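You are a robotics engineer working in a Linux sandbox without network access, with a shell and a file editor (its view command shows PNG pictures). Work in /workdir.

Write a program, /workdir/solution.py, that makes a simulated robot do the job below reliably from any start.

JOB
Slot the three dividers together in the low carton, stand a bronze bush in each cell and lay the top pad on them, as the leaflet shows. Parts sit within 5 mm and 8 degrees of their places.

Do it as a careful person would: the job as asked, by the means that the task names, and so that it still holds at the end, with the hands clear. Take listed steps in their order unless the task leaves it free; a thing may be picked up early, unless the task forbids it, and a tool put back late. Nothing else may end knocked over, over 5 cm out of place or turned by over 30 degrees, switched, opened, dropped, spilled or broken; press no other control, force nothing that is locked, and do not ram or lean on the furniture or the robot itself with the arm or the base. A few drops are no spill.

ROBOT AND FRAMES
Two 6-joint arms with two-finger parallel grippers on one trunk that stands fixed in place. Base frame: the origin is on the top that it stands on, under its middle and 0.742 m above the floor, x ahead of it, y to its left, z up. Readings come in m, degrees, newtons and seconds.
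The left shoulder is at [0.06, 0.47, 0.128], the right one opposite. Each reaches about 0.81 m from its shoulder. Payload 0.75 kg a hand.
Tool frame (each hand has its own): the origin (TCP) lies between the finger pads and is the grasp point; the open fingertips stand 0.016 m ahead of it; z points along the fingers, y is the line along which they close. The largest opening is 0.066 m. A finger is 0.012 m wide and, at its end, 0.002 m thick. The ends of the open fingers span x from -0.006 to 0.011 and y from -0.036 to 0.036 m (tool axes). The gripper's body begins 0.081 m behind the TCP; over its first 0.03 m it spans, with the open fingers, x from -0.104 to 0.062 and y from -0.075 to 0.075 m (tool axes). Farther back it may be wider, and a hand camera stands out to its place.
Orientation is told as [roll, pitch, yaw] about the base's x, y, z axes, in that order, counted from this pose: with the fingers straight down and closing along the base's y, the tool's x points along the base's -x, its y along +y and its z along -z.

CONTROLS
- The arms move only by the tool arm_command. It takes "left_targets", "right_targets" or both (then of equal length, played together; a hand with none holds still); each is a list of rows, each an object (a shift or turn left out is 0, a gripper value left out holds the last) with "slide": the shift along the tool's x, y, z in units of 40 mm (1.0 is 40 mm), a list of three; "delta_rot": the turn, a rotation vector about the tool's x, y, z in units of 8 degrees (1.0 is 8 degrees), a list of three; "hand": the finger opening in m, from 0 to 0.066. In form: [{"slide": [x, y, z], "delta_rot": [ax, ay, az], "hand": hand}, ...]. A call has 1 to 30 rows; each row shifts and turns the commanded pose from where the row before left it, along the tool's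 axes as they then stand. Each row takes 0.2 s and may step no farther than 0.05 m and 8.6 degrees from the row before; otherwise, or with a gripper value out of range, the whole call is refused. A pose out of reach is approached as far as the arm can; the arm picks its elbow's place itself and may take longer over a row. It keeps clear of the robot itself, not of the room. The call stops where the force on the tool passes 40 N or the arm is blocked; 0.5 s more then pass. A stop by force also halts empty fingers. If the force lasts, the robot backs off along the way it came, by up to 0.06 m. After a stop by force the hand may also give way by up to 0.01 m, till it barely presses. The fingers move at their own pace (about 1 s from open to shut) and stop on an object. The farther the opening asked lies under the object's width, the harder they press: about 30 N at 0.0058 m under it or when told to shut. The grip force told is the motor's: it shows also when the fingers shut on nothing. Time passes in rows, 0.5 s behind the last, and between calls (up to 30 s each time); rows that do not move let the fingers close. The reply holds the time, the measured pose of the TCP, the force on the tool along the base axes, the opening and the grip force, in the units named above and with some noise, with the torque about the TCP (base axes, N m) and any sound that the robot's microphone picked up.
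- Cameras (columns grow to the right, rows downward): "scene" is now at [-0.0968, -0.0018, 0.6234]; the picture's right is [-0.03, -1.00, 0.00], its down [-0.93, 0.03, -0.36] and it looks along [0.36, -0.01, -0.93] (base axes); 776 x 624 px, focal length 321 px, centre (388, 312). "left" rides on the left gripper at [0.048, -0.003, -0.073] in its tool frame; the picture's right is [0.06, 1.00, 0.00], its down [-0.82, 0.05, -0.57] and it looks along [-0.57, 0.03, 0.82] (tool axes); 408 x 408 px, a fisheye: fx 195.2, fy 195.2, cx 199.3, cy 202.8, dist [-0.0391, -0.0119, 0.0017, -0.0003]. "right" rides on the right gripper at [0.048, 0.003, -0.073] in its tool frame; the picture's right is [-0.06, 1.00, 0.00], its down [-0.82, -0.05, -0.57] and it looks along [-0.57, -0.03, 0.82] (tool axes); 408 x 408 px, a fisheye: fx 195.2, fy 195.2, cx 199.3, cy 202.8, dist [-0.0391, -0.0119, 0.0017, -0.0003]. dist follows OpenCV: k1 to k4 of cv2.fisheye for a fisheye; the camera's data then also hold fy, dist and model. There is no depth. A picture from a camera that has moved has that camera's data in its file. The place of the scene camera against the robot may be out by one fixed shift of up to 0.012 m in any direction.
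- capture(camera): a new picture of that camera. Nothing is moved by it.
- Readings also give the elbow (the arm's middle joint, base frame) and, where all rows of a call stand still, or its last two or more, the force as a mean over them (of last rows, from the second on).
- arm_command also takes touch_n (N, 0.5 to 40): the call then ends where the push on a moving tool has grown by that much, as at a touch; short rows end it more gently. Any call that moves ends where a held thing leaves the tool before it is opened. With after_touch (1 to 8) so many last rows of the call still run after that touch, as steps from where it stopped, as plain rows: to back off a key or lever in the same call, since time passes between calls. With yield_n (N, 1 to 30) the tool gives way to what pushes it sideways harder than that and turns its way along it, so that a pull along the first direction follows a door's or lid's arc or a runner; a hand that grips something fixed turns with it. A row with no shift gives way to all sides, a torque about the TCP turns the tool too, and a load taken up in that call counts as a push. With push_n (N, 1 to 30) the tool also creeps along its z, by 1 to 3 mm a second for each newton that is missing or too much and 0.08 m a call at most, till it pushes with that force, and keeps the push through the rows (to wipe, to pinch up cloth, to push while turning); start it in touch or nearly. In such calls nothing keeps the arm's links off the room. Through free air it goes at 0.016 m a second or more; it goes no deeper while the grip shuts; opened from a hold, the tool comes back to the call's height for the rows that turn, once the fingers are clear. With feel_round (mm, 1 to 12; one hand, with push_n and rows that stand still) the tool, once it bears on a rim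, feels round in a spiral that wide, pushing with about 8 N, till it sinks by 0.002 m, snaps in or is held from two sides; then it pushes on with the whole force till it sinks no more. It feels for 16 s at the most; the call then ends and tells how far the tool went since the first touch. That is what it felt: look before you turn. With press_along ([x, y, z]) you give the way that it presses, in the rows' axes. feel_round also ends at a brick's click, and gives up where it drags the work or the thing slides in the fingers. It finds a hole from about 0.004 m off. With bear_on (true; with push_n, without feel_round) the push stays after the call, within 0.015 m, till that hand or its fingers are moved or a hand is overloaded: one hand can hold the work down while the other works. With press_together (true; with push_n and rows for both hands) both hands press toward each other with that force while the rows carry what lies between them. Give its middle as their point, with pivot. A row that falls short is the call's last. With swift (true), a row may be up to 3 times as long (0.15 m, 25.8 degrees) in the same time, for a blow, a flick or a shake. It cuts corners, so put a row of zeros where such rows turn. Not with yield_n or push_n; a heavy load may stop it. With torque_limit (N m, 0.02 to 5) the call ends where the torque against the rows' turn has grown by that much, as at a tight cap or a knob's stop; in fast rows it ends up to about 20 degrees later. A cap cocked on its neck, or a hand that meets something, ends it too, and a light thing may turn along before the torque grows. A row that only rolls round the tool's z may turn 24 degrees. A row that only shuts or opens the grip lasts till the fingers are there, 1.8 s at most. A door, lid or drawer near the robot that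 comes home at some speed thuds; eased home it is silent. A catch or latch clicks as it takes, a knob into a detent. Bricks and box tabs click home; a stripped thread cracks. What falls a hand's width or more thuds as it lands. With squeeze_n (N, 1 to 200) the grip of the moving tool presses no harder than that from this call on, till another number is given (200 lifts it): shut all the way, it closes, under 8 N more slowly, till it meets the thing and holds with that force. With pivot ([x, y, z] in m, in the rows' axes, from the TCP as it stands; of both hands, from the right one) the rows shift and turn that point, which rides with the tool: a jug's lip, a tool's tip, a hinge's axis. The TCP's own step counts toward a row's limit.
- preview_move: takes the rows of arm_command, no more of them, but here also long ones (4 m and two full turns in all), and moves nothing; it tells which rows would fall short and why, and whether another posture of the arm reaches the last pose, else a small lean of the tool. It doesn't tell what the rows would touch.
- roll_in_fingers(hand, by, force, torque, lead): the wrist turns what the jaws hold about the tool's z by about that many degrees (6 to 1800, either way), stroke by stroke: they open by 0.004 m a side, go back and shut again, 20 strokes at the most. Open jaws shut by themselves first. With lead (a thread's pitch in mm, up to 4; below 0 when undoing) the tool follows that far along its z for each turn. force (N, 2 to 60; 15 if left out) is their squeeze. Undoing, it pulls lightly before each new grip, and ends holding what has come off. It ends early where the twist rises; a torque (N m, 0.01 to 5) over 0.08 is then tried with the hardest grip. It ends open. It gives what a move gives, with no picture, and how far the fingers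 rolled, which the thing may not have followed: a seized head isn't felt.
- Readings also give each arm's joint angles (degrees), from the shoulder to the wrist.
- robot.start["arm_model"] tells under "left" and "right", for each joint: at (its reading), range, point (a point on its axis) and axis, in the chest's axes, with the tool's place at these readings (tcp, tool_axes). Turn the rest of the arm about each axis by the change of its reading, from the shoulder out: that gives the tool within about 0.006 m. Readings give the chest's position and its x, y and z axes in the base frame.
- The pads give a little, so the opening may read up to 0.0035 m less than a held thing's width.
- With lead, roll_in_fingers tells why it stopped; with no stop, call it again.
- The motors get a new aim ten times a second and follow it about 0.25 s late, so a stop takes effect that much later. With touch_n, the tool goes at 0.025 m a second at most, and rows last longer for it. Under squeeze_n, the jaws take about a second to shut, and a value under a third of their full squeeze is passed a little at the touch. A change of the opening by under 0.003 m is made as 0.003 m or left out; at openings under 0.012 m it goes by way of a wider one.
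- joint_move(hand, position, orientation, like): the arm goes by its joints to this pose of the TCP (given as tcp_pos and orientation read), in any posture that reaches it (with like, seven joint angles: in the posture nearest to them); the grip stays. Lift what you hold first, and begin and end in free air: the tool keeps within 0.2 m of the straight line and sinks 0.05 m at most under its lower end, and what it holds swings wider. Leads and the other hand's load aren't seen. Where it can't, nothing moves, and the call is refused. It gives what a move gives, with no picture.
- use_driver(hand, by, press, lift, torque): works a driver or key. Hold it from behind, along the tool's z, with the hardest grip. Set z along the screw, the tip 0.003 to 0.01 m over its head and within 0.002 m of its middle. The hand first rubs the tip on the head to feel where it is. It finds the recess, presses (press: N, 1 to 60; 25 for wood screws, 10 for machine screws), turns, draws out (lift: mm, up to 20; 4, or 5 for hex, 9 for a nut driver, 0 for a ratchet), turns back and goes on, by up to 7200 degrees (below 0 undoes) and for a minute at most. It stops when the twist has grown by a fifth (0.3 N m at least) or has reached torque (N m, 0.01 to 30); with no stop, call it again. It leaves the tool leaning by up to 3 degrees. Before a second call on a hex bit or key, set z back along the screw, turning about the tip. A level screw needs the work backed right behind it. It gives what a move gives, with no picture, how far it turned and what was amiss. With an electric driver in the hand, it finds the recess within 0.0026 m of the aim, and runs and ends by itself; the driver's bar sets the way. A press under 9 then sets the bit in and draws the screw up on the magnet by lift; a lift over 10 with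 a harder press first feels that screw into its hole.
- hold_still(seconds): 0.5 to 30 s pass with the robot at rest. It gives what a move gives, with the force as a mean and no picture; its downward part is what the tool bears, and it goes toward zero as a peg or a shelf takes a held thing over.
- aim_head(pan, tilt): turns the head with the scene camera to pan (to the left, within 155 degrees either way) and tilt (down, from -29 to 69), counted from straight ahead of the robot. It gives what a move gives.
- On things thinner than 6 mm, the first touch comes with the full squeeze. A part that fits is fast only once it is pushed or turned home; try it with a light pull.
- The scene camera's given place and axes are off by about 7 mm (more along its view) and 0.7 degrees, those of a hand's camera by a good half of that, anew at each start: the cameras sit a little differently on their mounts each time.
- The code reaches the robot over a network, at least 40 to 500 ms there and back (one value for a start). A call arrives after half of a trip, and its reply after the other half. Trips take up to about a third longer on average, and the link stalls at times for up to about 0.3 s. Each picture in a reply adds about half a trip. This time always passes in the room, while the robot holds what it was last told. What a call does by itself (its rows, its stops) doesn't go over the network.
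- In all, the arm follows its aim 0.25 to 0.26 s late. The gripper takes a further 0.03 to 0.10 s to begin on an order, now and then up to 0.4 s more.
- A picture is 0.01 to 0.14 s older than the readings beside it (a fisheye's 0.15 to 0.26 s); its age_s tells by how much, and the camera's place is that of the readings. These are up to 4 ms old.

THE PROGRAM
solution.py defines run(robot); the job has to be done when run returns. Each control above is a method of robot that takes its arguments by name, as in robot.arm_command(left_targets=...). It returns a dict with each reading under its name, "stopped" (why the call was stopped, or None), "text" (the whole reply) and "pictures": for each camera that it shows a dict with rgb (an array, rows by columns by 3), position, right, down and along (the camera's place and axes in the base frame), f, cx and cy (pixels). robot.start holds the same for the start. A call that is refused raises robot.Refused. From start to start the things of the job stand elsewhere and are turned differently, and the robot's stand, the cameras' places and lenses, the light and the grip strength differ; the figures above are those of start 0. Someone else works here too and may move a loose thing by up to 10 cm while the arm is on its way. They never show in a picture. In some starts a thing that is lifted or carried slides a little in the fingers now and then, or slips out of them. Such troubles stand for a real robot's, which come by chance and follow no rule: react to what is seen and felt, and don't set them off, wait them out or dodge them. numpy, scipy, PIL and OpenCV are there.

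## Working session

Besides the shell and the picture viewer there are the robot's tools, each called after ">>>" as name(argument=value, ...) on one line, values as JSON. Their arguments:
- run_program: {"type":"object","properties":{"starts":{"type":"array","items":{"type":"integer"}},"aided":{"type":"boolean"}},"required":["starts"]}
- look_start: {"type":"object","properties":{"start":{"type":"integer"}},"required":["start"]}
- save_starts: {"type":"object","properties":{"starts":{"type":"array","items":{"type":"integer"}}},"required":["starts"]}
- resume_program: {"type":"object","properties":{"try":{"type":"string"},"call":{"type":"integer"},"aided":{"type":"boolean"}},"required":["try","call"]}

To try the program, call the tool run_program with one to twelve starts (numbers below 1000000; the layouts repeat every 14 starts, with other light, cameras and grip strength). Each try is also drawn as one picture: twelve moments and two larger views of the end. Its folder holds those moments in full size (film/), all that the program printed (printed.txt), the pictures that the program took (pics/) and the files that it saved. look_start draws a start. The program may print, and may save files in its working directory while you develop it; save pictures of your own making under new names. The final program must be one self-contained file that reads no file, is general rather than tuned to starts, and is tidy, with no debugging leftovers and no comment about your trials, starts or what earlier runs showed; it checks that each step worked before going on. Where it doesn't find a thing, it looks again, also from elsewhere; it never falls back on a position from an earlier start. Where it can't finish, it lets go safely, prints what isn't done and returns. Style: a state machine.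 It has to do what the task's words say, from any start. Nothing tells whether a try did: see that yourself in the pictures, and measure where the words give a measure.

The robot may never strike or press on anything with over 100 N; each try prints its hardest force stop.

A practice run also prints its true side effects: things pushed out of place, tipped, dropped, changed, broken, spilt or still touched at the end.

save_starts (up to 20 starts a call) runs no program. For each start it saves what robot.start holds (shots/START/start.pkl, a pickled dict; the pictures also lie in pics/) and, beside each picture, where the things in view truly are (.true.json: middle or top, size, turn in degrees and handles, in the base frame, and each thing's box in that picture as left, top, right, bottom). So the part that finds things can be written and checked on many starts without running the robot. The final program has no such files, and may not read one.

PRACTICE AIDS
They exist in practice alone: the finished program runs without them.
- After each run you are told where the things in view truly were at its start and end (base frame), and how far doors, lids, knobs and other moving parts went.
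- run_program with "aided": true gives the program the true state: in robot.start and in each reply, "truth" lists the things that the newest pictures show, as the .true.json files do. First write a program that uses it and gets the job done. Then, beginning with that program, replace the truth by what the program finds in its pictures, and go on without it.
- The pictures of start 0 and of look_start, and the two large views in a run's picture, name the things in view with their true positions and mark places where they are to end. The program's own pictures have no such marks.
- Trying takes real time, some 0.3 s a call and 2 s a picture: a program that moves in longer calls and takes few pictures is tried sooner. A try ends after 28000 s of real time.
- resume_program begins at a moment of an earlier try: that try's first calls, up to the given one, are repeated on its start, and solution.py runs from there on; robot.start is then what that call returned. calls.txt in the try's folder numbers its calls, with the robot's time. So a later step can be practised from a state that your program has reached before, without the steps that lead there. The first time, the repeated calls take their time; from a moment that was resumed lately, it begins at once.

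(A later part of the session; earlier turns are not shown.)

```bash
cd /workdir && cat src/k_plan.py
```

```text
# --------------------------------------------------------------------------
# Ways to hold the things
# --------------------------------------------------------------------------

PADS = np.array([4, 0, 8.5]) * MM
TIPS = np.array([4, 0, 14.3]) * MM
FULL_SQUEEZE, LIGHT_SQUEEZE = 200, 6


class Hold:
    """A way to hold a thing: the fingers close on a spot of it (in millimetres) along its direction across.

    The tool is tilted about that direction, and may lean by some degrees until the fingers square the thing.
    met is the thing's pose in the tool's frame before they do, and local its pose after."""

    def __init__(self, spot, tilt, width, opening, cost=0.0, across=Y, lean=0, edgewise=False):
        tool = pose(np.array(spot) * MM, swing(Y, across) @ rot(Y * tilt * DEG) @ FINGERS_DOWN)
        self.pinch, self.squeeze = (TIPS, LIGHT_SQUEEZE) if edgewise else (PADS, FULL_SQUEEZE)
        self.local, self.met = (pose(self.pinch, rot(X * angle * DEG)) @ inv(tool) for angle in (0, lean))
        self.width, self.opening, self.cost = width * MM, opening * MM, cost + abs(lean) / 12
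        self.widest = self.width + (3 + abs(lean) / 3) * MM
        self.graze = 2.5 * MM * edgewise

    def squared(self, local):
        """The pose in the tool's frame that a thing takes from local as the fingers close on it."""
        error = local @ inv(self.local)
        error = pose(self.pinch, swing(error[:3, 1], Y)) @ shifted(error, -self.pinch)
        return shifted(error, -Y * apply(error, self.pinch)[1]) @ self.local

    def fits(self, width):
        """Whether fingers that have stopped at this opening hold the thing."""
        return max(1.2 * MM, self.width - 5 * MM) < width < self.widest


def rim_holds(centre, across, length, width, places):
    """Holds on the faces of a sheet, all round its rim."""
    spots = [(x, 0, sign * (width / 2 - 7), 90 - 90 * sign) for sign in (1, -1) for x in places]
    spots += [(sign * (length / 2 - 7), 0, z, 90 * sign) for sign in (1, -1) for z in (-14, 0, 14)]
    return [Hold(centre + swing(Y, across) @ spot, tilt + slant, 4, opening, 1 + abs(slant) / 40 + 10 / opening,
                 across, lean)
            for *spot, tilt in spots for slant in (0, -25, 25, -50, 50)
            for lean, opening in ((0, 20), (0, 11), (-18, 17), (18, 17), (-35, 24), (35, 24))]


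def edge_holds(places, tongues, level):
    """Light holds on the edges of a divider that lies on its face: across its height, or across a tongue."""
    return ([Hold((x, 0, 24), 0, 48, opening, 3 + abs(x) / 30 + (60 - opening) / 6, across, edgewise=True)
             for x in places for across in (Z, -Z) for opening in (60, 53)]
            + [Hold((x, 0, level), tilt + slant, 33, 35.5, 7 + abs(x) / 30 + abs(slant) / 30, X, edgewise=True)
               for x in tongues for tilt in (90, -90) for slant in (0, -22, 22, -45, 45)])


# A bush is taken aslant near one end, so that the hand stays over the table both
# where the bush lies and where it stands.  A short divider is taken beside its slot.
USUAL_HOLDS = {
    LONG_DIVIDER: [Hold((0, 0, 41), tilt, 4, 22, abs(tilt) / 40) for tilt in (0, -20, 20)],
    SHORT_DIVIDER: [Hold((x, 0, 42), 0, 4, 20, cost) for x, cost in ((-18, 0), (18, 0.5))],
    PAD: [Hold((0, 0, 19), tilt, 4, 26, abs(tilt) / 40) for tilt in (0, -20, 20, -35, 35)],
    BUSH: [Hold((0, 0, 14), tilt, 30, opening, abs(tilt - 47) / 30 + (50 - opening) / 30)
           for tilt in (47, 42, 55, 62) for opening in (50, 42)],
}
# For things that lie badly.  With most of these, the thing has to change hands or be laid down again.
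MAKESHIFT_HOLDS = {
    LONG_DIVIDER: rim_holds(24 * Z, Y, 109, 48, (0, -38, 38)) + edge_holds((0, -34, 34), (0, -38, 38), 37),
    SHORT_DIVIDER: rim_holds(24 * Z, Y, 71, 48, (-18, 18)) + edge_holds((-13, 13, -27, 27), (-19, 19), 11),
    PAD: ([Hold((0, 0, 19), tilt, 4, 26, abs(tilt) / 40, lean=lean) for tilt in (0, -30, 30) for lean in (-25, 25)]
          + rim_holds(2 * Z, Z, 107, 69, (0,)) + rim_holds(2 * Z, -Z, 107, 69, (0,))),
    BUSH: [Hold((0, 0, 18), tilt, 30, 40, 1) for tilt in (0, 25, -25)] + [
        hold for tilt in (90, 70, 110, 55, 125) for hold in (
            Hold((0, 0, 0), tilt, 30, 48, abs(tilt - 90) / 60),
            Hold((0, 0, 12), tilt, 30, 39, abs(tilt - 90) / 60 + 0.5),
            Hold((11, 0, 0), tilt, 50, 63, abs(tilt - 90) / 60 + 0.5, Z))],
}
SEATING_HOLDS = {shape: [hold for hold in USUAL_HOLDS[shape] + MAKESHIFT_HOLDS[shape] if hold.met[2, 2] < -0.99]
                 for shape in PACKING_ORDER}


def guises(shape, T):
    """The poses that are the same as T for this shape."""
    if shape is not BUSH:
        return [T, T @ HALF_TURN]
    axis = T[:3, 2]
    if abs(axis[2]) > 0.7:
        return [pose(T[:3, 3], swing(Z, axis * np.sign(axis[2])) @ rot(Z * yaw * DEG)) for yaw in range(0, 360, 15)]
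    across = unit(np.cross(axis, Z))
    return [pose(T[:3, 3], np.c_[np.cross(across, axis), s * across, s * axis] @ rot(Z * roll * DEG))
            for s in (1, -1) for roll in (0, -9, 9, -18, 18, -26, 26)]


# --------------------------------------------------------------------------
# Planning: each ways_to_... yields options (cost, values...)
# --------------------------------------------------------------------------

SEATS = {LONG_DIVIDER: [pose(CARTON_FLOOR * Z)],
         SHORT_DIVIDER: [flat_pose(x, 0, CARTON_FLOOR, math.pi / 2) for x in (-SLOT_X, SLOT_X)],
         BUSH: [flat_pose(*cell, CARTON_FLOOR + BUSH_LENGTH / 2, 0) for cell in CELLS],
         PAD: [pose((CARTON_FLOOR + BUSH_LENGTH) * Z)]}
SEAT_LEEWAY = {LONG_DIVIDER: 3.5 * MM, SHORT_DIVIDER: 3.5 * MM, BUSH: 6 * MM, PAD: 4.5 * MM}
SEAT_TURN = 6 * DEG
LEAST_GAP = 1.5 * MM
STAND_OFF = 70 * MM
SLACK = 9 * MM
REGRIP_COST = 15


def by_ease(options):
    """The values of the possible ones among options, the cheapest first."""
    return [values for cost, *values in sorted(options, key=lambda option: option[0]) if cost < math.inf]


def way_out(T):
    """The steepest direction in which a hand at the pose T draws off what is between its fingers."""
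    return unit(Z - T[2, 1] * T[:3, 1])


def effort(room, T, width, way):
    """How awkward it is to go straight from the tool pose T by the vector way; infinite if impossible."""
    path, gaps = [], []
    for part in np.linspace(0, 1, 5 if norm(way) else 1):
        q = room.arm.joints_for(shifted(T, part * way))
        gaps.append(-math.inf if q is None else room.gap(q, width))
        if gaps[-1] < LEAST_GAP or (path and np.abs(q - path[-1]).max() > 30 * DEG):
            return math.inf
        path.append(q)
    if norm(offset(room.arm.pose_at(path[0]), T)[3:]) > 0.5 * DEG:
        return math.inf
    return (np.mean(10 * MM / np.add(gaps, 2 * MM)) + 4 * DEG / (min(map(joint_room, path)) + 0.5 * DEG)
            + (20 * DEG / min(q[4] for q in path)) ** 2 + 15 * DEG / min(q[2] for q in path))


def release_height(room, T, width):
    """How high over its seat a bush has to be let go, so that the opening fingers touch nothing."""
    fingers = finger_balls(width + SLACK)
    return next((height for height in np.arange(15, 60) * MM
                 if room.space(carried(shifted(T, Z * height), fingers)) > 3 * MM), 60 * MM)


def ways_to_take(room, shape, T, hold):
    """Values: the guise in which a shape at the pose T is taken, as a pose in its own frame."""
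    for guise in guises(shape, T):
        tool = guise @ inv(hold.met)
        if tool[2, 2] < -0.3:
            way = way_out(tool)
            awkward = effort(room, shifted(tool, hold.graze * way), hold.opening, STAND_OFF * way)
            yield hold.cost + 2 * abs(tool[2, 1]) + awkward, inv(T) @ guise


def ways_to_seat(room, shape, T, local, width):
    """Values: the guise of the seat T to which a shape is brought that has the pose local in the hand."""
    for guise in guises(shape, T):
        tool = guise @ inv(local)
        if tool[2, 2] < -0.3:
            low = release_height(room, tool, width) if shape is BUSH else 0
            yield effort(room, shifted(tool, Z * low), width + SLACK, Z * (75 * MM - low)), inv(T) @ guise


def ways_to_share(shape, local, opening, holds):
    """Values: a hold and guise for a second hand on a held sheet, and that hand's pose in the first one's frame."""
    for hold, guise in itertools.product(holds, guises(shape, np.eye(4))):
        T = local @ guise @ inv(hold.local)
        if hold.squeeze == FULL_SQUEEZE and np.allclose(hold.met, hold.local) and -0.55 < T[2, 2] < 0.6:
            gap = ball_gap(hand_balls(opening, 8 * MM), carried(T, hand_balls(hold.opening, 8 * MM)))
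            if gap > 3 * MM:
                yield hold.cost + 15 * MM / gap - 2 * T[2, 2], hold, guise, T


def ways_to_meet(giving, taking, between, width):
    """Values: the giving hand's pose, for a taking hand at the pose between in its frame."""
    apart, ahead = unit(Z - between[:3, 2]), unit(Z + between[:3, 2])
    toward = unit(SHOULDER[taking.arm.side] - SHOULDER[giving.arm.side])
    level = np.c_[toward, -Z, np.cross(toward, -Z)] @ np.c_[apart, ahead, np.cross(apart, ahead)].T
    for x, z, pitch, roll in itertools.product((0.2, 0.3), (0.17, 0.23), (0, -30, 30), (0, -15, 15)):
        T = pose((x, 0, z), rot(Y * pitch * DEG) @ rot(X * roll * DEG) @ level)
        U = T @ between
        cost = effort(giving, T, width, -STAND_OFF * T[:3, 2]) + effort(taking, U, FULLY_OPEN, -STAND_OFF * U[:3, 2])
        if cost < math.inf and giving.space(carried(T, giving.load)) > 20 * MM:
            yield cost + 5 * z, T


def ways_to_lay(room, thing, table, spots):
    """Values: a pose on the table, amid two of the spots, in which to lay down a held thing."""
    hold = USUAL_HOLDS[thing.shape][0]
    for a, b in itertools.combinations_with_replacement(spots, 2):
        spot = pose((*(a + b) / 2, 0))
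        if room.space(carried(table @ spot, np.array([[0, 0, 50, 48]]) * MM)) < 0:
            continue
        for stance in turned(ON_ITS_SIDE if thing.shape is BUSH else UPRIGHT, 360, 30):
            T = table @ spot @ stance
            tool = T @ inv(thing.local)
            if room.space(carried(shifted(tool, 15 * MM * Z), room.load)) > 13 * MM:
                laying = effort(room, tool, room.arm.opening, STAND_OFF * Z)
                taking = min(effort(room, U @ inv(hold.local), hold.opening, STAND_OFF * Z)
                             for U in (T, pose(T[:3, 3], HALF_TURN[:3, :3] @ T[:3, :3])))
                yield laying + 2 * taking + norm(T[:3, 3] - thing.pose[:3, 3]), spot @ stance


def least(options):
    return min((option[0] for option in options), default=math.inf)
```

```bash
cd /workdir && cat src/l_job.py
```

```text
# --------------------------------------------------------------------------
# The job, as a state machine: each state returns the next one
# --------------------------------------------------------------------------

MOVED = doubt((4, 4, 0.1), (0.1, 0.1, 10))
GRIPPED = doubt((0.8, 0.2, 0.8), (0.4, 1.5, 0.4))
SLID = doubt((1.5, 0.05, 1.5), (0.1, 3.0, 0.1))
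SET_DOWN = doubt((1.5, 1.5, 0.5), (1.0, 1.0, 1.5))
NUDGED = doubt((0.4, 0.4, 0.05), (0.3, 0.3, 2))
# Turned by so much, a divider passes the carton's rim with room to spare.
TWISTS = {LONG_DIVIDER: 20 * DEG, SHORT_DIVIDER: 26 * DEG, BUSH: 0, PAD: 0}
MOST_SETBACKS = 14
MOST_STEPS = 400


class Job:
    """set_up -> gauge -> survey -> choose -> pick -> carry -> enter -> insert -> release -> check -> survey ...

    survey leads to hunt where a thing is lost.  carry leads to hand_over or lay_aside where the thing cannot
    be seated as it is held.  Any setback leads to recover.  The last state is finish or give_up."""

    def __init__(self, robot):
        self.bench = Bench(robot)
        self.arm = self.watcher = self.thing = self.hold = self.guise = self.seat = None
        self.holds, self.spots, self.tried = {}, [], []
        self.setbacks = self.attempts = self.most_packed = 0

    def run(self):
        state = self.set_up
        for _ in range(MOST_STEPS):
            try:
                state = state()
            except Hindered as setback:
                print(f"Setback: {setback}.")
                self.setbacks += 1
                state = self.recover if self.setbacks < MOST_SETBACKS else self.give_up
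            if state is None:
                return
        self.give_up()

    # ---- States: finding things

    def set_up(self):
        """Finds the leaflet, clears the view, and finds how each hand's camera sits."""
        bench = self.bench
        bench.call("aim_head", pan=HEAD_AIMS[-1][0], tilt=HEAD_AIMS[-1][1])
        view = bench.look()
        bench.leaflet = find_leaflet(view.picture, view.camera.pose, 0)
        bench.park()
        for arm in bench.arms:
            shots = []
            for width in (25 * MM, FULLY_OPEN):
                arm.open(width)
                shots.append((bench.look(arm).picture, arm.width))
            arm.camera.local, trust = locate_camera_on_hand(arm.camera.local, shots)
        return self.gauge

    def gauge(self):
        """Finds the things, and learns each arm's faults from views of the carton."""
        bench = self.bench
        bench.park()
        bench.search(bench.look())
        if bench.lost():
            bench.search_elsewhere()
        if not bench.carton.parent:
            raise Hindered("the carton is not to be seen")
        views = bench.look_round(apply(bench.carton.pose, CARTON_HEIGHT * Z), GAUGING_VIEWS)
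        if sum(bench.measure(view, bench.carton) for view in views) < 3:
            bench.carton.lose()
            raise Hindered("the hands' cameras do not show the carton")
        self.spots = [thing.local[:2, 3] for thing in bench.borne_by(bench.table)]
        return self.survey

    def survey(self):
        bench = self.bench
        bench.park()
        self.watcher = None
        view = bench.look()
        bench.take_stock(view)
        if self.setbacks < 2:
            bench.search(view)
        return self.hunt if bench.lost() else self.choose

    def hunt(self):
        bench = self.bench
        for spot in bench.likely_spots():
            if bench.lost():
                bench.hunt(spot)
        if bench.lost():
            bench.search_elsewhere()
        return self.choose

    # ---- States: taking a thing

    def choose(self):
        """Chooses the next thing, an arm and a hold, and goes there.  What lies amiss in the carton comes first."""
        bench, left = self.bench, self.left()
        if not left:
            return self.finish
        things = ([thing for thing in left if thing.parent is bench.carton]
                  or [thing for thing in left if thing.shape is left[0].shape and thing in bench.located()])
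        if not things:
            self.setbacks += MOST_SETBACKS // 2
            raise Hindered(f"the {left[0].name} is nowhere to be found")
        for holds in (USUAL_HOLDS, MAKESHIFT_HOLDS):
            for self.arm, self.thing, self.hold, self.guise in by_ease(self.options(things, holds))[:16]:
                ends = [self.off_thing(back * MM) for back in (70, 45, 20, -3)] + [shifted(self.off_thing(0), 0.075 * Z)]
                if bench.try_travel(self.arm, ends):
                    self.tried.append(self.off_thing(0))
                    return self.pick
        raise Hindered(f"the {things[0].name} cannot be taken as it lies")

    def pick(self):
        """Closes in on the thing under the hand's camera, grips it, and takes it from what bore it."""
        bench, arm, thing, hold, giver = self.bench, self.arm, self.thing, self.hold, self.thing.parent
        self.eye(first=True)
        arm.glide(self.off_thing(35 * MM))
        self.eye()
        arm.open(hold.opening)
        arm.settle(self.off_thing(28 * MM), hold.pinch, 2 * MM, 4 * MM, 2 * DEG)
        arm.glide(self.off_thing(4 * MM + 2 * hold.graze), 5 * MM)
        self.eye()
        if hold.graze:
            arm.settle(self.off_thing(7 * MM), hold.pinch, 0.7 * MM, 2 * MM)
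        arm.settle(self.off_thing(0), hold.pinch, 1 * MM, 1.2 * MM)
        arm.shut(hold.squeeze)
        if not hold.fits(arm.width):
            if giver not in bench.arms:
                thing.lose()
            raise Hindered(f"the fingers missed the {thing.name}")
        thing.put(arm, hold.squared(inv(arm.pose) @ thing.pose @ self.guise), GRIPPED)
        self.holds[arm], self.attempts = hold, 0
        if giver in bench.arms:
            giver.let_go()
            giver.withdraw(-STAND_OFF * giver.pose[:3, 2])
            bench.send_home(giver)
        else:
            arm.withdraw(75 * MM * Z)
        return self.carry

    def carry(self):
        bench, arm, thing = self.bench, self.arm, self.thing
        self.attempts += 1
        if self.attempts <= 3:
            self.watch(SLID)
        if self.attempts > 3 or thing.shape is not self.left()[0].shape:
            return self.lay_aside
        seat = self.free_seat(thing.shape)
        room = bench.room(arm)
        for guise, in by_ease(ways_to_seat(room, thing.shape, bench.carton.pose @ seat, thing.local, self.holds[arm].width)):
            self.seat = seat @ guise
            if bench.try_travel(arm, [self.over_seat(self.rim() + height, 1) for height in (18 * MM, -6 * MM)]):
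                if thing.shape is not BUSH:
                    self.post_watcher()
                return self.enter
        return self.lay_aside if thing.shape is BUSH else self.hand_over

    def hand_over(self):
        """Holds a sheet out to the other hand, and brings that hand before it."""
        bench, giver, thing = self.bench, self.arm, self.thing
        taker, shape = bench.other(giver), thing.shape
        giving, taking = bench.room(giver), bench.room(taker, [thing])
        giving.other_arm = taking.other_arm = ARM_BASES * (1, 1, 0, 0)
        taker.open(FULLY_OPEN)
        shares = ways_to_share(shape, thing.local, giver.opening, USUAL_HOLDS[shape] + MAKESHIFT_HOLDS[shape])
        shares = by_ease((cost + self.prospect(taking, shape, hold), hold, *rest) for cost, hold, *rest in shares)
        for self.hold, self.guise, between in shares[:8]:
            for T, in by_ease(ways_to_meet(giving, taking, between, giver.opening))[:2]:
                if (bench.try_travel(giver, [T, T @ pose(-STAND_OFF * Z)])
                        and bench.try_travel(taker, [self.off_thing(back * MM) for back in (70, 35, -3)])):
                    self.watch(SLID)
                    self.arm = taker
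                    return self.pick
        raise Hindered(f"the {thing.name} cannot change hands as it is held")

    def lay_aside(self):
        """Lays the held thing on a free spot of the table."""
        bench, arm, thing = self.bench, self.arm, self.thing

        def over_place(height):
            return bench.table.pose @ shifted(place, Z * height) @ inv(thing.local)

        for place, in by_ease(ways_to_lay(bench.room(arm), thing, bench.table.pose, self.spots))[:16]:
            if bench.try_travel(arm, [over_place(50 * MM), over_place(0)]):
                break
        else:
            if thing.shape is BUSH:
                raise Hindered(f"there is no room to lay the {thing.name} down")
            return self.hand_over
        arm.glide(over_place(8 * MM))
        bench.measure(bench.look(arm), thing, SLID)
        for height in (4 * MM, 1.5 * MM, -0.5 * MM):
            arm.glide(over_place(height), 2 * MM)
        arm.let_go()
        thing.put(bench.table, place, MOVED / 2)
        arm.withdraw(STAND_OFF * Z)
        return self.survey

    # ---- States: putting a thing into the carton

    def enter(self):
        """Brings the thing's foot past the carton's rim."""
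        rim = self.rim()
        self.watch(SLID, carton=True)
        self.lower(rim + 18 * MM, rim + 7 * MM, 1)
        self.watch(SLID / 3, carton=True)
        self.arm.settle(self.over_seat(rim + 3.5 * MM, 1), self.foot(), 1.2 * MM, 2 * MM, 1 * DEG)
        self.lower(rim + 3.5 * MM, rim - 5 * MM, 1)
        return self.insert

    def insert(self):
        """Squares the thing and lowers it home; a bush goes as far as the fingers can follow."""
        bench, arm, thing = self.bench, self.arm, self.thing
        start, end = self.rim() - 7 * MM, -1 * MM
        if thing.shape is not PAD:
            arm.glide(self.over_seat(start + 1.5 * MM), 3 * MM)
            self.watch(SLID / 2, carton=True)
            arm.settle(self.over_seat(start), self.foot(), 0.9 * MM, 2 * MM, 1 * DEG)
        if thing.shape is BUSH:
            end = release_height(bench.room(arm), self.over_seat(0), self.holds[arm].width)
        self.lower(start, end)
        self.watch(SLID / 2, carton=True)
        if not alike(thing.shape, self.over_seat(max(end, 0)) @ thing.local, thing.pose, 4 * MM, 5 * DEG):
            raise Hindered(f"the {thing.name} did not go home")
        return self.release

    def release(self):
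        arm, thing = self.arm, self.thing
        arm.open(self.holds[arm].width + SLACK)
        thing.put(self.bench.carton, self.seat, SET_DOWN)
        arm.open(max(arm.opening, 20 * MM))
        arm.withdraw(60 * MM * Z)
        arm.open(FULLY_OPEN)
        return self.check

    def check(self):
        """Looks whether the thing and the dividers stand as they should."""
        bench, thing, seen = self.bench, self.thing, False
        for arm in filter(None, (self.watcher, self.arm)):
            view = bench.look(arm)
            bench.measure(view, bench.carton, JOSTLED / 2)
            seen = bench.measure(view, thing, support=0.65)
            for divider in bench.dividers:
                if divider.parent is bench.carton and thing not in (divider, bench.pad):
                    bench.measure(view, divider, NUDGED)
        if not seen:
            thing.lose()
        if thing in self.left():
            raise Hindered(f"the {thing.name} is not in its place")
        packed = len(bench.parts) - len(self.left())
        if packed > self.most_packed:
            self.most_packed, self.setbacks, self.tried = packed, 0, []
        return self.survey

    # ---- States: after a setback, and at the end

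    def recover(self):
        """Notes what has left the fingers, and frees both hands."""
        bench = self.bench
        bench.call("hold_still", seconds=1)
        for arm in bench.arms:
            for thing in bench.borne_by(arm):
                if not self.holds[arm].fits(arm.width):
                    thing.lose()
        for arm in sorted(bench.arms, key=lambda arm: len(bench.borne_by(arm))):
            if not bench.borne_by(arm):
                arm.let_go()
                if norm(arm.pose[:3, 3] - bench.other(arm).pose[:3, 3]) < 0.08 and arm is not self.watcher:
                    arm.withdraw(-50 * MM * arm.pose[:3, 2])
            if arm.pose[2, 3] < 0.13:
                arm.withdraw((0.135 - arm.pose[2, 3]) * way_out(arm.pose))
            if not arm.aim_known:
                arm.renew_aim()
        self.watcher = None
        if self.thing and self.thing.parent in bench.arms:
            self.arm = self.thing.parent
            bench.send_home(bench.other(self.arm))
            return self.carry
        return self.survey if self.spots else self.set_up

    def finish(self):
        print("Done: the dividers, the bushes and the top pad are in the carton.")

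    def give_up(self):
        """Sets down what is held, clears the hands, and tells what is left."""
        for step in (self.set_down, self.bench.park):
            try:
                step()
            except Hindered as setback:
                print(f"Setback: {setback}.")
        print("Not done, still to be packed:", ", ".join(thing.name for thing in self.left()) + ".")

    def set_down(self):
        for arm in self.bench.arms:
            for thing in self.bench.borne_by(arm):
                room = self.bench.room(arm)
                for _ in range(12):
                    gap = room.gap(arm.q, arm.width, loaded=True)
                    if gap > 1.5 * MM:
                        arm.glide(shifted(arm.pose, -gap * Z), 5 * MM)
                arm.let_go()
                thing.lose()
                arm.withdraw(STAND_OFF * way_out(arm.pose))

    # ---- What is to be done

    def left(self):
        """The parts that are not packed, in their order.  None counts as packed before those that go in earlier."""
        bench = self.bench

        def is_seated(thing):
            return thing.parent is bench.carton and any(
                alike(thing.shape, seat, thing.local, SEAT_LEEWAY[thing.shape], SEAT_TURN) for seat in SEATS[thing.shape])

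        left = []
        for thing in bench.parts:
            if not is_seated(thing) or (left and thing.shape is not left[0].shape):
                left.append(thing)
        return left

    def free_seat(self, shape):
        left = self.left()
        taken = [thing.local for thing in self.bench.parts if thing.shape is shape and thing not in left]
        return next(T for T in SEATS[shape] if all(norm(T[:2, 3] - U[:2, 3]) > 15 * MM for U in taken))

    def options(self, things, holds):
        """Values: an arm, one of the things, a hold and a guise.  What has been tried in vain costs more."""
        for arm in self.bench.arms:
            prospects = {}
            for thing in things:
                room = self.bench.room(arm, [thing])
                for hold in holds[thing.shape]:
                    for cost, guise in ways_to_take(room, thing.shape, thing.pose, hold):
                        if cost < math.inf:
                            if hold not in prospects:
                                prospects[hold] = self.prospect(room, thing.shape, hold)
                            tool = thing.pose @ guise @ inv(hold.met)
                            cost += 2 * sum(np.abs(offset(tool, T) / doubt(8, 12)).max() < 1 for T in self.tried)
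                            yield cost + prospects[hold] - 100 * PACKING_ORDER.index(thing.shape), arm, thing, hold, guise

    def prospect(self, room, shape, hold):
        """What it will cost to get a shape into its seat from a hold."""
        seat = self.bench.carton.pose @ self.free_seat(shape)
        cost = least(ways_to_seat(room, shape, seat, hold.local, hold.width))
        if cost < math.inf:
            return cost
        if shape is BUSH:
            return REGRIP_COST
        return REGRIP_COST + min(REGRIP_COST, least(ways_to_share(shape, hold.local, hold.opening, SEATING_HOLDS[shape])))

    # ---- Looking at the thing at hand

    def eye(self, first=False):
        """Measures the thing that the hand is closing in on."""
        bench, thing, play = self.bench, self.thing, MOVED if first else JOSTLED
        view = bench.look(self.arm)
        if thing.parent in bench.arms:
            if not any(bench.measure(view, thing, more * SLID, support=0.45) for more in (0.3, 2)) and first:
                raise Hindered(f"the {thing.name} is not seen in the other hand")
            return
        if thing.parent is bench.carton:
            bench.measure(view, bench.carton)
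            sought = [(thing, IN_GROOVE * first)]
        elif thing.parent is bench.holder:
            sought = [(bench.holder, play), (thing, IN_GROOVE * first)]
        else:
            sought = [(thing, play)]
        for each, leeway in sought:
            if not bench.measure(view, each, leeway, whole=True, support=0.5):
                each.lose()
                raise Hindered(f"the {each.name} is no longer where it was")

    def watch(self, play, carton=False):
        """Measures how the thing sits in the fingers, and where the carton is."""
        bench, thing = self.bench, self.thing
        thing.loosen(play)
        for arm in filter(None, (self.watcher, self.arm)):
            view = bench.look(arm)
            if carton:
                bench.measure(view, bench.carton)
            if bench.in_sight(view, thing) and not any(bench.measure(view, thing, more * SLID) for more in (0, 2, 5)):
                raise Hindered(f"the {thing.name} is not seen in the fingers")

    def post_watcher(self):
        """Brings the free hand's camera to where it sees the face of the held sheet and the carton."""
        bench, watcher = self.bench, self.bench.other(self.arm)
        room, spot = bench.room(watcher), apply(bench.carton.pose, CARTON_HEIGHT * Z)
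        seated = carried(self.over_seat(0), HAND_BALLS)
        room.other_arm = np.r_[room.other_arm, seated, seated + (0, 0, 0.04, 0), seated + (0, 0, 0.08, 0)]
        face = (self.over_seat(0, 0.6) @ self.thing.local)[:3, 1]
        poses = [viewpoint(watcher, spot, heading(face) + azimuth * DEG, 40 * DEG, distance, -0.3)
                 for azimuth in (-40, -20, 0, 20, 40, 140, 160, 180, 200, 220) for distance in (0.22, 0.25, 0.28)]
        watcher.open(FULLY_OPEN)
        for T, in by_ease((effort(room, T, FULLY_OPEN, 0) + 5 * norm(T[:3, 3] - spot), T) for T in poses):
            if bench.try_travel(watcher, [T]):
                self.watcher = watcher
                return

    # ---- Poses on the way

    def lower(self, start, end, slack=0):
        """Lowers the thing in short steps, and stops where it does not follow."""
        for height in np.linspace(start, end, math.ceil((start - end) / (4.5 * MM)) + 1)[1:]:
            T = self.over_seat(height, slack)
            for _ in range(3):
                self.arm.glide(T, 2.5 * MM)
                if self.arm.miss(T, self.foot())[2] < 3.2 * MM or height < 0:
                    break
            else:
                raise Hindered(f"the {self.thing.name} caught on an edge")

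    def foot(self):
        return apply(self.thing.local, -Z * BUSH_LENGTH / 2 * (self.thing.shape is BUSH))

    def rim(self):
        """How high over its seat the held thing clears the carton's rim."""
        return CARTON_HEIGHT - CARTON_FLOOR - BUSH_LENGTH * (self.thing.shape is PAD)

    def off_thing(self, back):
        """The tool's pose so far short of taking the thing."""
        T = self.thing.pose @ self.guise @ inv(self.hold.met)
        return shifted(T, back * (-T[:3, 2] if self.thing.parent in self.bench.arms else way_out(T)))

    def over_seat(self, height, slack=0):
        """The tool's pose with the held thing so high over its seat; with slack, kept off the rim."""
        bench, shape, spot = self.bench, self.thing.shape, self.seat[:3, 3]
        shift = Z * height
        if shape is SHORT_DIVIDER:
            slots = apply(bench.long_divider.local, [(x, 0, 36 * MM) for x in (-SLOT_X, SLOT_X)])
            shift += min(slots - spot, key=norm) * (1, 0.5, 0)
        elif shape is BUSH:
            walls = [(CARTON, np.eye(4))] + [(divider.shape, divider.local) for divider in bench.dividers]
            room = Group(walls).hit(spot + 15 * MM * Z, np.array([X, Y, -X, -Y]))[0]
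            shift[:2] = np.clip((room[:2] - room[2:]) / 2, -3 * MM, 3 * MM)
            shift[:2] += np.sign(spot[:2].round(3)) * (0.6 - 2.6 * slack) * MM
        seat = shifted(self.seat, shift) @ flat_pose(0, 0, 0, slack * TWISTS[shape])
        return bench.carton.pose @ seat @ inv(self.thing.local)


def run(robot):
    Job(robot).run()
```

```bash
cd /workdir && cat src/h_frames.py src/i_arm.py src/j_bench.py
```

```text
# --------------------------------------------------------------------------
# What is believed: frames whose errors share one Kalman filter
# --------------------------------------------------------------------------


def doubt(shift, turn):
    """Six standard deviations from shifts in millimetres and turns in degrees (one or three each)."""
    return np.r_[np.ones(3) * shift * MM, np.ones(3) * turn * DEG]


class Filter:
    def __init__(self):
        self.frames, self.P = [], np.zeros((0, 0))

    def enrol(self, frame, deviations):
        slot = slice(len(self.P), len(self.P) + len(deviations))
        self.frames.append(frame)
        self.P = np.pad(self.P, (0, len(deviations)))
        self.P[slot, slot] = np.diag(np.square(deviations))
        return slot

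    def fade(self, slot, keep, covariance):
        self.P[slot] *= keep
        self.P[:, slot] *= keep
        self.P[slot, slot] += covariance

    def correct(self, H, spread, shift, information):
        """Takes in that a pose with the slope H and the covariance spread was found shifted."""
        prior = np.linalg.inv(spread)
        gain = self.P @ H.T @ prior
        self.P -= gain @ (spread - np.linalg.inv(prior + information)) @ gain.T
        self.P = (self.P + self.P.T) / 2
        for frame in self.frames:
            frame.absorb(gain[frame.slot] @ shift)


class Frame:
    """A roughly known pose in a parent frame, or in the base frame."""

    def __init__(self, errors, deviations, parent=None, local=None):
        self.errors, self.slot = errors, errors.enrol(self, deviations)
        self.parent, self.local = parent, np.eye(4) if local is None else local

    @property
    def pose(self):
        return self.parent.pose @ self.local if self.parent else self.local

    def slope(self):
        """How the pose is nudged by each of the filter's errors."""
        J = carried_over(self.local) @ self.parent.slope() if self.parent else np.zeros((6, len(self.errors.P)))
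        J[:, self.slot] = np.eye(6)
        return J

    def absorb(self, change):
        self.local = nudge(self.local, change)


class Thing(Frame):
    """A thing of the job.  Its parent is what bears it, and None while it is lost."""

    def __init__(self, errors, name, shape):
        super().__init__(errors, np.zeros(6))
        self.name, self.shape = name, shape

    def play(self, deviations):
        """The covariance of such shifts and turns in the parent's axes; a held thing turns about the grip."""
        A = carried_over(self.local if isinstance(self.parent, Arm) else pose(rotation=self.local[:3, :3]))
        return A * np.square(deviations) @ A.T

    def put(self, parent, local, deviations):
        self.parent, self.local = parent, local
        self.errors.fade(self.slot, 0, self.play(deviations))

    def lose(self):
        """Keeps only where it was last."""
        self.parent, self.local = None, self.pose

    def loosen(self, deviations):
        self.errors.fade(self.slot, 1, self.play(deviations))


# --------------------------------------------------------------------------
# An arm: where it truly is, and how to bring it somewhere despite soft, sticking joints
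# --------------------------------------------------------------------------

FULLY_OPEN = 0.066
ZEROS, SAG, BASE, TOOL, STRAY = slice(0, 6), 6, slice(7, 13), slice(13, 19), slice(19, 25)
STRAY_DOUBT = doubt(0.45, (0.22, 0.22, 0.12))
ARM_DOUBT = np.r_[np.array([1.0, 1.3, 1.3, 2.5, 2.5, 2.5]) * DEG, 0.15 * DEG,
                  doubt((8, 6, 4), (0.3, 0.3, 0.01)), doubt((0.4, 0.4, 0.8), 0.3), STRAY_DOUBT]
STICKING = np.array([0.27, 0.15, 0.45, 0.14, 0.1, 0.29]) * DEG
STICKING_BY_LOAD = np.array([0, 0.075, 0, 0, 0, 0]) * DEG
DROOP = np.array([0, 0.165, 0.165, 0.8, 0.5, 0]) * DEG


class Hindered(Exception):
    """A step could not be done as planned."""


def row(step):
    return {"slide": (step[:3] / 0.04).tolist(), "delta_rot": (step[3:] / (8 * DEG)).tolist()}


class Arm(Frame):
    def __init__(self, errors, side, call, start):
        super().__init__(errors, ARM_DOUBT)
        self.side, self.call = side, call
        self.faults = np.zeros(len(ARM_DOUBT))
        self.faults[SAG], self.faults[TOOL][2] = -0.3 * DEG, -3.4 * MM
        self.home = RAISED + np.eye(6)[0] * JOINT_SIGN[side] * 12 * DEG
        self.q, self.width, self.opening = self.home, FULLY_OPEN, FULLY_OPEN
        self.read(start)
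        self.aim, self.trim, self.aim_known = forward(side, self.q), np.zeros(6), False
        mount = inv(self.aim) @ Picture(start["pictures"][side]).told_pose
        self.camera = Frame(errors, np.zeros(6), self, mount)

    def read(self, reply):
        q = np.delete(reply[f"{self.side}_joint angles"], 2) * DEG * JOINT_SIGN[self.side]
        turn = Rotation.from_euler("xyz", reply[f"{self.side}_orientation"], degrees=True).as_matrix()
        told = pose(reply[f"{self.side}_tcp_pos"], turn @ FINGERS_DOWN)
        J, W = jacobian(self.side, q), weights_for(0.1 * MM, 0.05 * DEG)
        q += np.linalg.solve(J.T @ W @ J + np.eye(6) / (0.08 * DEG) ** 2,
                             J.T @ W @ offset(forward(self.side, q), told))
        keep = math.exp(-norm(q - self.q) / (50 * DEG))
        self.faults[STRAY] *= keep
        self.errors.fade(slice(self.slot.stop - 6, self.slot.stop), keep, np.diag(STRAY_DOUBT ** 2) * (1 - keep ** 2))
        self.q, self.width = q, reply[f"{self.side}_grip_width"]

    def _true_joints(self, q):
        return q + self.faults[ZEROS] + np.eye(6)[2] * self.faults[SAG] * weight_torques(self.side, q)

    def pose_at(self, q):
        shoulder = pose(SHOULDER[self.side])
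        T = nudge(forward(self.side, self._true_joints(q)), self.faults[TOOL] + self.faults[STRAY])
        return nudge(shoulder, self.faults[BASE]) @ inv(shoulder) @ T

    @property
    def pose(self):
        return self.pose_at(self.q)

    def slope(self):
        joints = jacobian(self.side, self._true_joints(self.q))
        J = np.zeros((6, len(self.errors.P)))
        J[:, self.slot] = np.c_[joints, joints[:, 2] * weight_torques(self.side, self.q)[2],
                                carried_over(shifted(self.pose, -SHOULDER[self.side])), np.eye(6), np.eye(6)]
        return J

    def absorb(self, change):
        self.faults += change

    def balls(self):
        return np.r_[carried(self.pose, hand_balls(self.width)), link_balls(self.side, self.q)]

    def joints_for(self, T):
        """The joint readings at which the tool truly has the pose T, or None."""
        shoulder = pose(SHOULDER[self.side])
        tool = nudge(np.eye(4), self.faults[TOOL] + self.faults[STRAY])
        true = posture(self.side, shoulder @ inv(nudge(shoulder, self.faults[BASE])) @ T @ inv(tool))
        if true is None:
            return None
        q = true
        for _ in range(2):
            q = q + true - self._true_joints(q)
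        return q if joint_room(q) > 0 else None

    def _send(self, rows, **options):
        for first in range(0, len(rows), 30):
            reply = self.call("arm_command", **{f"{self.side}_targets": rows[first:first + 30]}, **options)
            if reply["stopped"] or "out of reach" in reply["text"]:
                self._lose_aim(reply["stopped"] or "out of reach")

    def _lose_aim(self, reason):
        self.aim, self.aim_known = forward(self.side, self._lifted(self.q)), False
        raise Hindered(f"the {self.side} arm did not get there: {reason}")

    def _lifted(self, q):
        return q - DROOP * weight_torques(self.side, q)

    def can_follow(self, path):
        """Asks the robot whether it would get through these joint angles."""
        aims = [self.aim] + [forward(self.side, q) for q in path[::-math.ceil(len(path) / 30)][::-1]]
        rows = [row(offset(a, b)) for a, b in zip(aims, aims[1:])]
        return "would fall short" not in self.call("preview_move", **{f"{self.side}_targets": rows})["text"]

    def follow(self, path):
        """Goes through joint angles, each joint led by what it takes to move it."""
        rows, anchor, sense = [], self.q, np.zeros(6)
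        self.trim *= math.exp(-norm(path[-1] - self.q) / (40 * DEG))
        for q in path:
            anchor = np.clip(anchor, q - 0.15 * DEG, q + 0.15 * DEG)
            sense = (q - anchor) / (0.15 * DEG)
            lead = sense * (STICKING + STICKING_BY_LOAD * np.abs(weight_torques(self.side, q)))
            aim = forward(self.side, self._lifted(q) + self.trim + lead)
            whole = offset(self.aim, aim)
            for left in range(max(1, math.ceil(norm(whole[:3]) / 0.045), math.ceil(norm(whole[3:]) / (8 * DEG))), 0, -1):
                step = offset(self.aim, aim) / left
                rows.append(row(step))
                self.aim = nudge(self.aim, step)
        self._send(rows)
        if norm(offset(forward(self.side, path[-1]), forward(self.side, self.q))[:3]) > 20 * MM:
            self._lose_aim("it is held back")
        self._learn(path[-1], sense)

    def _learn(self, goal, sense):
        self.trim += 0.3 * np.abs(sense) * np.clip(goal - self.q, -0.5 * DEG, 0.5 * DEG)
        self.trim = np.clip(self.trim, -0.8 * DEG, 0.8 * DEG)

    def glide(self, T, pace=10 * MM):
        """Goes straight to the tool pose T, by about so much a row."""
        start = self.pose
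        whole = offset(start, T)
        count = max(1, math.ceil(norm(whole[:3]) / pace), math.ceil(norm(whole[3:]) / (4 * DEG)))
        path = [self.joints_for(nudge(start, whole * part)) for part in eased(count)]
        if any(q is None for q in path):
            raise Hindered(f"the {self.side} arm cannot reach there")
        self.follow(path)

    def withdraw(self, way):
        """Goes straight by the vector way, slowly at first."""
        start = self.pose
        self.glide(shifted(start, unit(way) * min(norm(way), 20 * MM)), 4 * MM)
        if norm(way) > 20 * MM:
            self.glide(shifted(start, way))

    def miss(self, T, point):
        """How far a point of the tool is from where it is at the pose T."""
        return apply(self.pose, point) - apply(T, point)

    def settle(self, T, point=(0, 0, 0), sideways=1.2 * MM, height=1.5 * MM, turn=1.2 * DEG):
        """Corrects the pose until a point of the tool is close enough to its place."""
        for attempt in range(9):
            miss, ease = self.miss(T, point), 1 + 0.12 * attempt
            if (norm(miss[:2]) < sideways * ease and abs(miss[2]) < height * ease
                    and norm(offset(self.pose, T)[3:]) < turn * ease ** 2):
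                return True
            self.glide(T, 5 * MM)
        return False

    def open(self, width):
        self.opening = min(width, FULLY_OPEN)
        if abs(self.opening - self.width) > 1 * MM:
            self._send([{"hand": float(self.opening)}] + [row(np.zeros(6))] * 3)

    def shut(self, squeeze):
        self._send([{"hand": 0.0}] + [row(np.zeros(6))] * 3, squeeze_n=squeeze)

    def let_go(self):
        """Opens as far as before the fingers were shut."""
        self.open(self.opening)

    def renew_aim(self):
        """Makes the commanded pose known again; the hand has to be in free air."""
        q = self._lifted(self.q)
        T = forward(self.side, q)
        turn = Rotation.from_matrix(T[:3, :3] @ FINGERS_DOWN).as_euler("xyz", degrees=True)
        self.call("joint_move", hand=self.side, position=T[:3, 3].tolist(), orientation=turn.tolist(),
                  like=np.insert(q * JOINT_SIGN[self.side] / DEG, 2, 0).tolist())
        self.aim, self.trim, self.aim_known = T, np.zeros(6), True


# --------------------------------------------------------------------------
# The bench: the robot, the things, and looking at them
# --------------------------------------------------------------------------

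# How far a thing may be off, or may have moved unseen.
STILL = np.zeros(6)
JOSTLED = doubt((0.5, 0.5, 0.05), (0.05, 0.05, 0.4))
IN_GROOVE = doubt((1.5, 0.4, 0.3), (1.0, 0.2, 0.4))
JUST_FOUND = doubt((5, 5, 0.15), (0.1, 0.1, 6))
FALLEN = doubt(1.2, 2)

# Views with a hand's camera: swivel and tilt in degrees, and distance.
GAUGING_VIEWS = ((0, 0, 0.18), (-50, 0, 0.15), (50, 0, 0.15), (70, 30, 0.16), (-70, 30, 0.16), (0, 25, 0.15))
HUNTING_VIEWS = ((0, 0, 0.2), (-65, 35, 0.22), (0, 38, 0.22), (65, 35, 0.22))
HEAD_AIMS = ((-70, 55), (0, 45), (70, 55), (0, 68))


def turned(stance, period, step):
    return [flat_pose(0, 0, 0, yaw * DEG) @ stance for yaw in range(0, period, step)]


UPRIGHT = np.eye(4)
ON_ITS_SIDE = pose(BUSH_RADIUS * Z, rot(-Y * math.pi / 2))
ON_END = pose(BUSH_LENGTH / 2 * Z)
STANCES = {CARTON: [turned(UPRIGHT, 180, 6)], HOLDER: [turned(UPRIGHT, 360, 6)], PAD: [turned(UPRIGHT, 180, 6)],
           BUSH: [turned(ON_ITS_SIDE, 180, 10), [ON_END]], LONG_DIVIDER: [], SHORT_DIVIDER: []}


def viewpoint(arm, spot, azimuth, tilt, distance, aside=-0.08):
    """The tool pose from which the hand's camera sees a spot, clear of the fingers."""
    R = rot(Z * azimuth) @ rot(-Y * tilt) @ FINGERS_DOWN
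    return pose(spot - R @ (arm.camera.local[:3, 3] + distance * unit((aside, 0, 1))), R)


def centre_of(thing):
    return apply(thing.pose, middle(thing.shape))


class View:
    """A picture, the camera that took it, and how exactly that camera can place a thing."""

    def __init__(self, picture, camera, noise):
        self.picture, self.camera, self.noise = picture, camera, noise


class Bench:
    def __init__(self, robot):
        self.robot, self.errors = robot, Filter()
        self.arms = [Arm(self.errors, side, self.call, robot.start) for side in SIDES]
        self.head = Frame(self.errors, STILL)
        self.scene_camera = Frame(self.errors, doubt((8, 8, 10), 0.7), self.head)
        self.table = Frame(self.errors, doubt((0, 0, 7), 0))
        self.carton = Thing(self.errors, "carton", CARTON)
        self.holder = Thing(self.errors, "divider holder", HOLDER)
        self.long_divider = Thing(self.errors, "long divider", LONG_DIVIDER)
        self.dividers = [self.long_divider] + [Thing(self.errors, "short divider", SHORT_DIVIDER) for _ in range(2)]
        self.bushes = [Thing(self.errors, "bush", BUSH) for _ in CELLS]
        self.pad = Thing(self.errors, "top pad", PAD)
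        self.parts = self.dividers + self.bushes + [self.pad]
        self.things = [self.carton, self.holder, self.pad] + self.dividers + self.bushes
        self.leaflet = None
        for groove, divider in enumerate(self.dividers, -1):
            divider.put(self.holder, pose((0, groove * HOLDER_PITCH, HOLDER_FLOOR)), IN_GROOVE)

    def call(self, name, **arguments):
        try:
            reply = getattr(self.robot, name)(**arguments)
        except self.robot.Refused as refusal:
            raise Hindered(f"{name} was refused: {refusal}") from None
        for arm in self.arms:
            if f"{arm.side}_tcp_pos" in reply:
                arm.read(reply)
        return reply

    def other(self, arm):
        return self.arms[self.arms[0] is arm]

    def borne_by(self, parent):
        return [thing for thing in self.things if thing.parent is parent]

    def lost(self):
        return self.borne_by(None)

    def located(self):
        """The things whose places are known."""
        lost = self.lost()
        return [thing for thing in self.things if thing not in lost and thing.parent not in lost]

    def bodies(self, without=()):
        """[(shape, pose)] of all that is located."""
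        bodies = [(thing.shape, thing.pose) for thing in self.located() if thing not in without]
        if self.carton.parent:
            bodies.append((BATTENS, self.carton.pose))
        return bodies

    def backdrop(self):
        return [] if self.leaflet is None else [(LEAFLET, self.leaflet)]

    # ---- Moving about

    def room(self, arm, without=()):
        held = self.borne_by(arm)
        boxes = [(box, T) for shape, T in self.bodies(held + list(without)) for box in shape.boxes]
        boxes += [(LEAFLET_AND_STAND, T) for _, T in self.backdrop()]
        boxes += ROBOT_BOXES + [(block(3000, 3000, -500, 0), self.table.pose)]
        load = [(*point, 1 * MM) for thing in held for point in apply(thing.local, thing.shape.outline(X)[0][::6])]
        return Room(arm, boxes, self.other(arm).balls(), np.reshape(load, (-1, 4)))

    def way(self, arm, stops):
        """A free way to the first of these joint angles from which the arm can go on to the others, or None."""
        if any(q is None for q in stops):
            return None
        for path in itertools.islice(self.room(arm).routes(arm.q, stops[0], arm.width), 0, 9, 4):
            if arm.can_follow(path + stops[1:]):
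                return path
        return None

    def try_travel(self, arm, poses):
        """Goes to the first of these poses if the arm could go on to the others, and tells whether it did."""
        path = self.way(arm, [arm.joints_for(T) for T in poses])
        if path:
            arm.follow(path)
        return bool(path)

    def send_home(self, arm):
        if np.abs(arm.home - arm.q).max() > 1.5 * DEG:
            path = self.way(arm, [arm.home])
            if not path:
                raise Hindered(f"the {arm.side} arm has no free way")
            arm.follow(path)

    def park(self):
        """Takes both arms out of the way, first one that is not hemmed in."""
        first = self.arms[0]
        free = any(self.room(first).routes(first.q, first.home, first.width))
        for arm in self.arms if free else self.arms[::-1]:
            self.send_home(arm)
            if not arm.aim_known:
                arm.renew_aim()
            if not self.borne_by(arm):
                arm.open(FULLY_OPEN)

    # ---- Looking

    def look(self, arm=None):
        """A view from an arm's camera or from the head, with the robot's own parts masked."""
        name = arm.side if arm else "scene"
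        picture = Picture(self.call("capture", camera=name)["pictures"][name])
        if arm:
            hide_fingers(picture, arm.camera.local, arm.width)
            view = View(picture, arm.camera, doubt(0.15, 0.12))
        else:
            self.head.local = picture.told_pose
            view = View(picture, self.scene_camera, doubt(1.2, 0.7))
        for each in self.arms:
            if each is not arm:
                hide_balls(picture, carried(inv(view.camera.pose), each.balls()))
        return view

    def look_round(self, spot, angles):
        """Yields views of a spot from both hands, one for each (swivel, tilt, distance) that a hand can take."""
        for arm in self.arms:
            outward = heading(spot - SHOULDER[arm.side])
            for swivel, tilt, distance in angles:
                for farther in (0, 0.03, 0.06):
                    T = viewpoint(arm, spot, outward + swivel * DEG, tilt * DEG, distance + farther)
                    q = arm.joints_for(T)
                    if q is not None and self.room(arm).gap(q, arm.width) > 15 * MM and self.try_travel(arm, [T]):
                        yield self.look(arm)
                        break
            self.park()

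    def sight(self, view, without=()):
        return Sight(view.picture, view.camera.pose, self.bodies(without))

    def in_sight(self, view, thing):
        """Whether enough of a thing should show in a view to judge it by."""
        return Outline(self.sight(view, [thing]), thing.shape, thing.pose).share.sum() > 10

    def fit(self, view, thing, play=STILL, whole=False):
        """Fits a thing that may have moved by play; whole takes in what it bears."""
        borne = self.borne_by(thing) if whole else []
        shape = Group([(thing.shape, np.eye(4))] + [(each.shape, each.local) for each in borne])
        H = thing.slope() - carried_over(inv(view.camera.pose) @ thing.pose) @ view.camera.slope()
        spread = H @ self.errors.P @ H.T + thing.play(play) + np.diag(view.noise ** 2)
        fit = fit_shape(self.sight(view, [thing] + borne), shape, thing.pose, spread)
        return fit, H, spread, offset(thing.pose, fit.pose)

    def measure(self, view, thing, play=STILL, whole=False, support=0.55):
        """Corrects the beliefs by a view of a thing, and tells whether the thing was seen."""
        fit, H, spread, shift = self.fit(view, thing, play, whole)
        if fit.support < support or shift @ np.linalg.solve(spread, shift) > 40:
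            return False
        thing.loosen(play)
        self.errors.correct(H, spread, shift, fit.information)
        return True

    # ---- Finding what is lost

    def take_stock(self, view):
        """Notes what has left its place on the table."""
        for thing in self.borne_by(self.table):
            fit, _, _, shift = self.fit(view, thing, JUST_FOUND / 3, whole=True)
            if fit.count > 8 and (fit.support < 0.45 or norm(shift[:3]) > 5 * MM or norm(shift[3:]) > 6 * DEG):
                thing.lose()

    def unexplained(self, view):
        """How much each pixel looks like card or bronze that belongs to nothing known."""
        picture = view.picture
        evidence = np.clip((warmth(picture.rgb) - 0.06) / 0.1, 0, 1) * picture.usable
        for shape, T in self.bodies() + self.backdrop():
            evidence[grown(silhouette(picture, shape, inv(view.camera.pose) @ T), 2) > 0] = 0
        return evidence

    def search(self, view):
        """Searches a view for the lost things, as they would stand on the table."""
        camera = inv(self.table.pose) @ view.camera.pose
        for thing in self.lost():
            parts = [(thing.shape, np.eye(4))] + [(each.shape, each.local) for each in self.borne_by(thing)]
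            shape = Group(parts + [(BATTENS, np.eye(4))] * (thing is self.carton))
            evidence, former, candidates = self.unexplained(view), thing.pose, []
            for stances in STANCES[thing.shape]:
                for cover, T in distinct(matches(view.picture, camera, evidence, shape, stances), 4):
                    thing.put(self.table, T, JUST_FOUND)
                    candidates.append((cover + self.fit(view, thing, whole=True)[0].support, T))
            merit, T = max(candidates, key=lambda candidate: candidate[0], default=(0, former))
            thing.put(self.table, T, JUST_FOUND * (2, 2, 1, 1, 1, 1))
            if merit < 1.15 or not self.measure(view, thing, whole=True, support=0.45):
                thing.put(None, former, STILL)

    def search_elsewhere(self):
        """Searches with the head turned other ways and with the hands' cameras."""
        for pan, tilt in HEAD_AIMS:
            self.call("aim_head", pan=pan, tilt=tilt)
            self.search(self.look())
        for arm in self.arms:
            self.search(self.look(arm))

    def likely_spots(self):
        """Where lost things may be: where they were, at strange patches, at the carton and the holder."""
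        view, last = self.look(), [centre_of(thing) for thing in self.lost()]
        patches = cv2.morphologyEx((self.unexplained(view) > 0.5).astype(np.uint8), cv2.MORPH_OPEN, np.ones((3, 3)))
        _, _, stats, centres = cv2.connectedComponentsWithStats(patches)
        strange = [on_level(view.picture, view.camera.pose, centres[k], 15 * MM)
                   for k in np.argsort(-stats[:, 4]) if k > 0 and stats[k, 4] > 50]
        spots = []
        for spot in (list(filter(in_work_area, strange))[:len(last)] + last
                     + [centre_of(self.carton), centre_of(self.holder)] + strange):
            if len(spots) < 6 and in_work_area(spot) and all(norm((spot - other)[:2]) > 45 * MM for other in spots):
                spots.append(np.r_[spot[:2], self.table.pose[2, 3]])
        return spots

    def hunt(self, spot):
        """Looks at a spot from all round, checks what is known there, and finds lost things however they lie."""
        anchors = [thing for thing in (self.carton, self.holder) if thing.parent]
        anchor = min(anchors, key=lambda thing: norm(centre_of(thing) - spot), default=self.table)
        shots = []
        for view in self.look_round(spot + 35 * MM * Z, HUNTING_VIEWS):
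            if anchors:
                self.measure(view, anchor, STILL if shots else JUST_FOUND / 3)
            shots.append((view.picture, inv(anchor.pose) @ view.camera.pose))

        def sights(without=()):
            bodies = self.bodies(without) + self.backdrop()
            return [Sight(picture, anchor.pose @ camera, bodies) for picture, camera in shots]

        for thing in self.located():
            if thing in self.parts and norm((centre_of(thing) - spot)[:2]) < 90 * MM:
                fit = refine(sights([thing]), thing.shape, thing.pose, thing.pose, np.diag(FALLEN ** -2.0), FINE_ROUNDS)
                if fit.count > 80 and (fit.support < 0.55 or not alike(thing.shape, thing.pose, fit.pose, 2 * MM, 3 * DEG)):
                    thing.lose()
        while self.lost() and len(shots) > 1:
            clues = Clues(sights(), spot)
            (fit, merit), thing = max(((clues.locate(thing.shape, thing.pose), thing) for thing in self.lost()),
                                      key=lambda found: found[0][1])
            if merit < 25 or fit.support < 0.53:
                break
            parent = self.bearer(thing, fit.pose)
            T = min((fit.pose, fit.pose @ HALF_TURN), key=lambda T: norm(offset(thing.pose, T)[3:]))
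            thing.put(parent, inv(parent.pose) @ T, FALLEN)

    def bearer(self, thing, T):
        """What a thing at the pose T rests on or in."""
        for base in (self.carton, self.holder):
            spot = apply(inv(base.pose) @ T, middle(thing.shape))
            if base.parent and thing in self.parts and np.all(np.abs(spot[:2]) < base.shape.boxes[0, 1, :2]):
                return base
        return self.table
```

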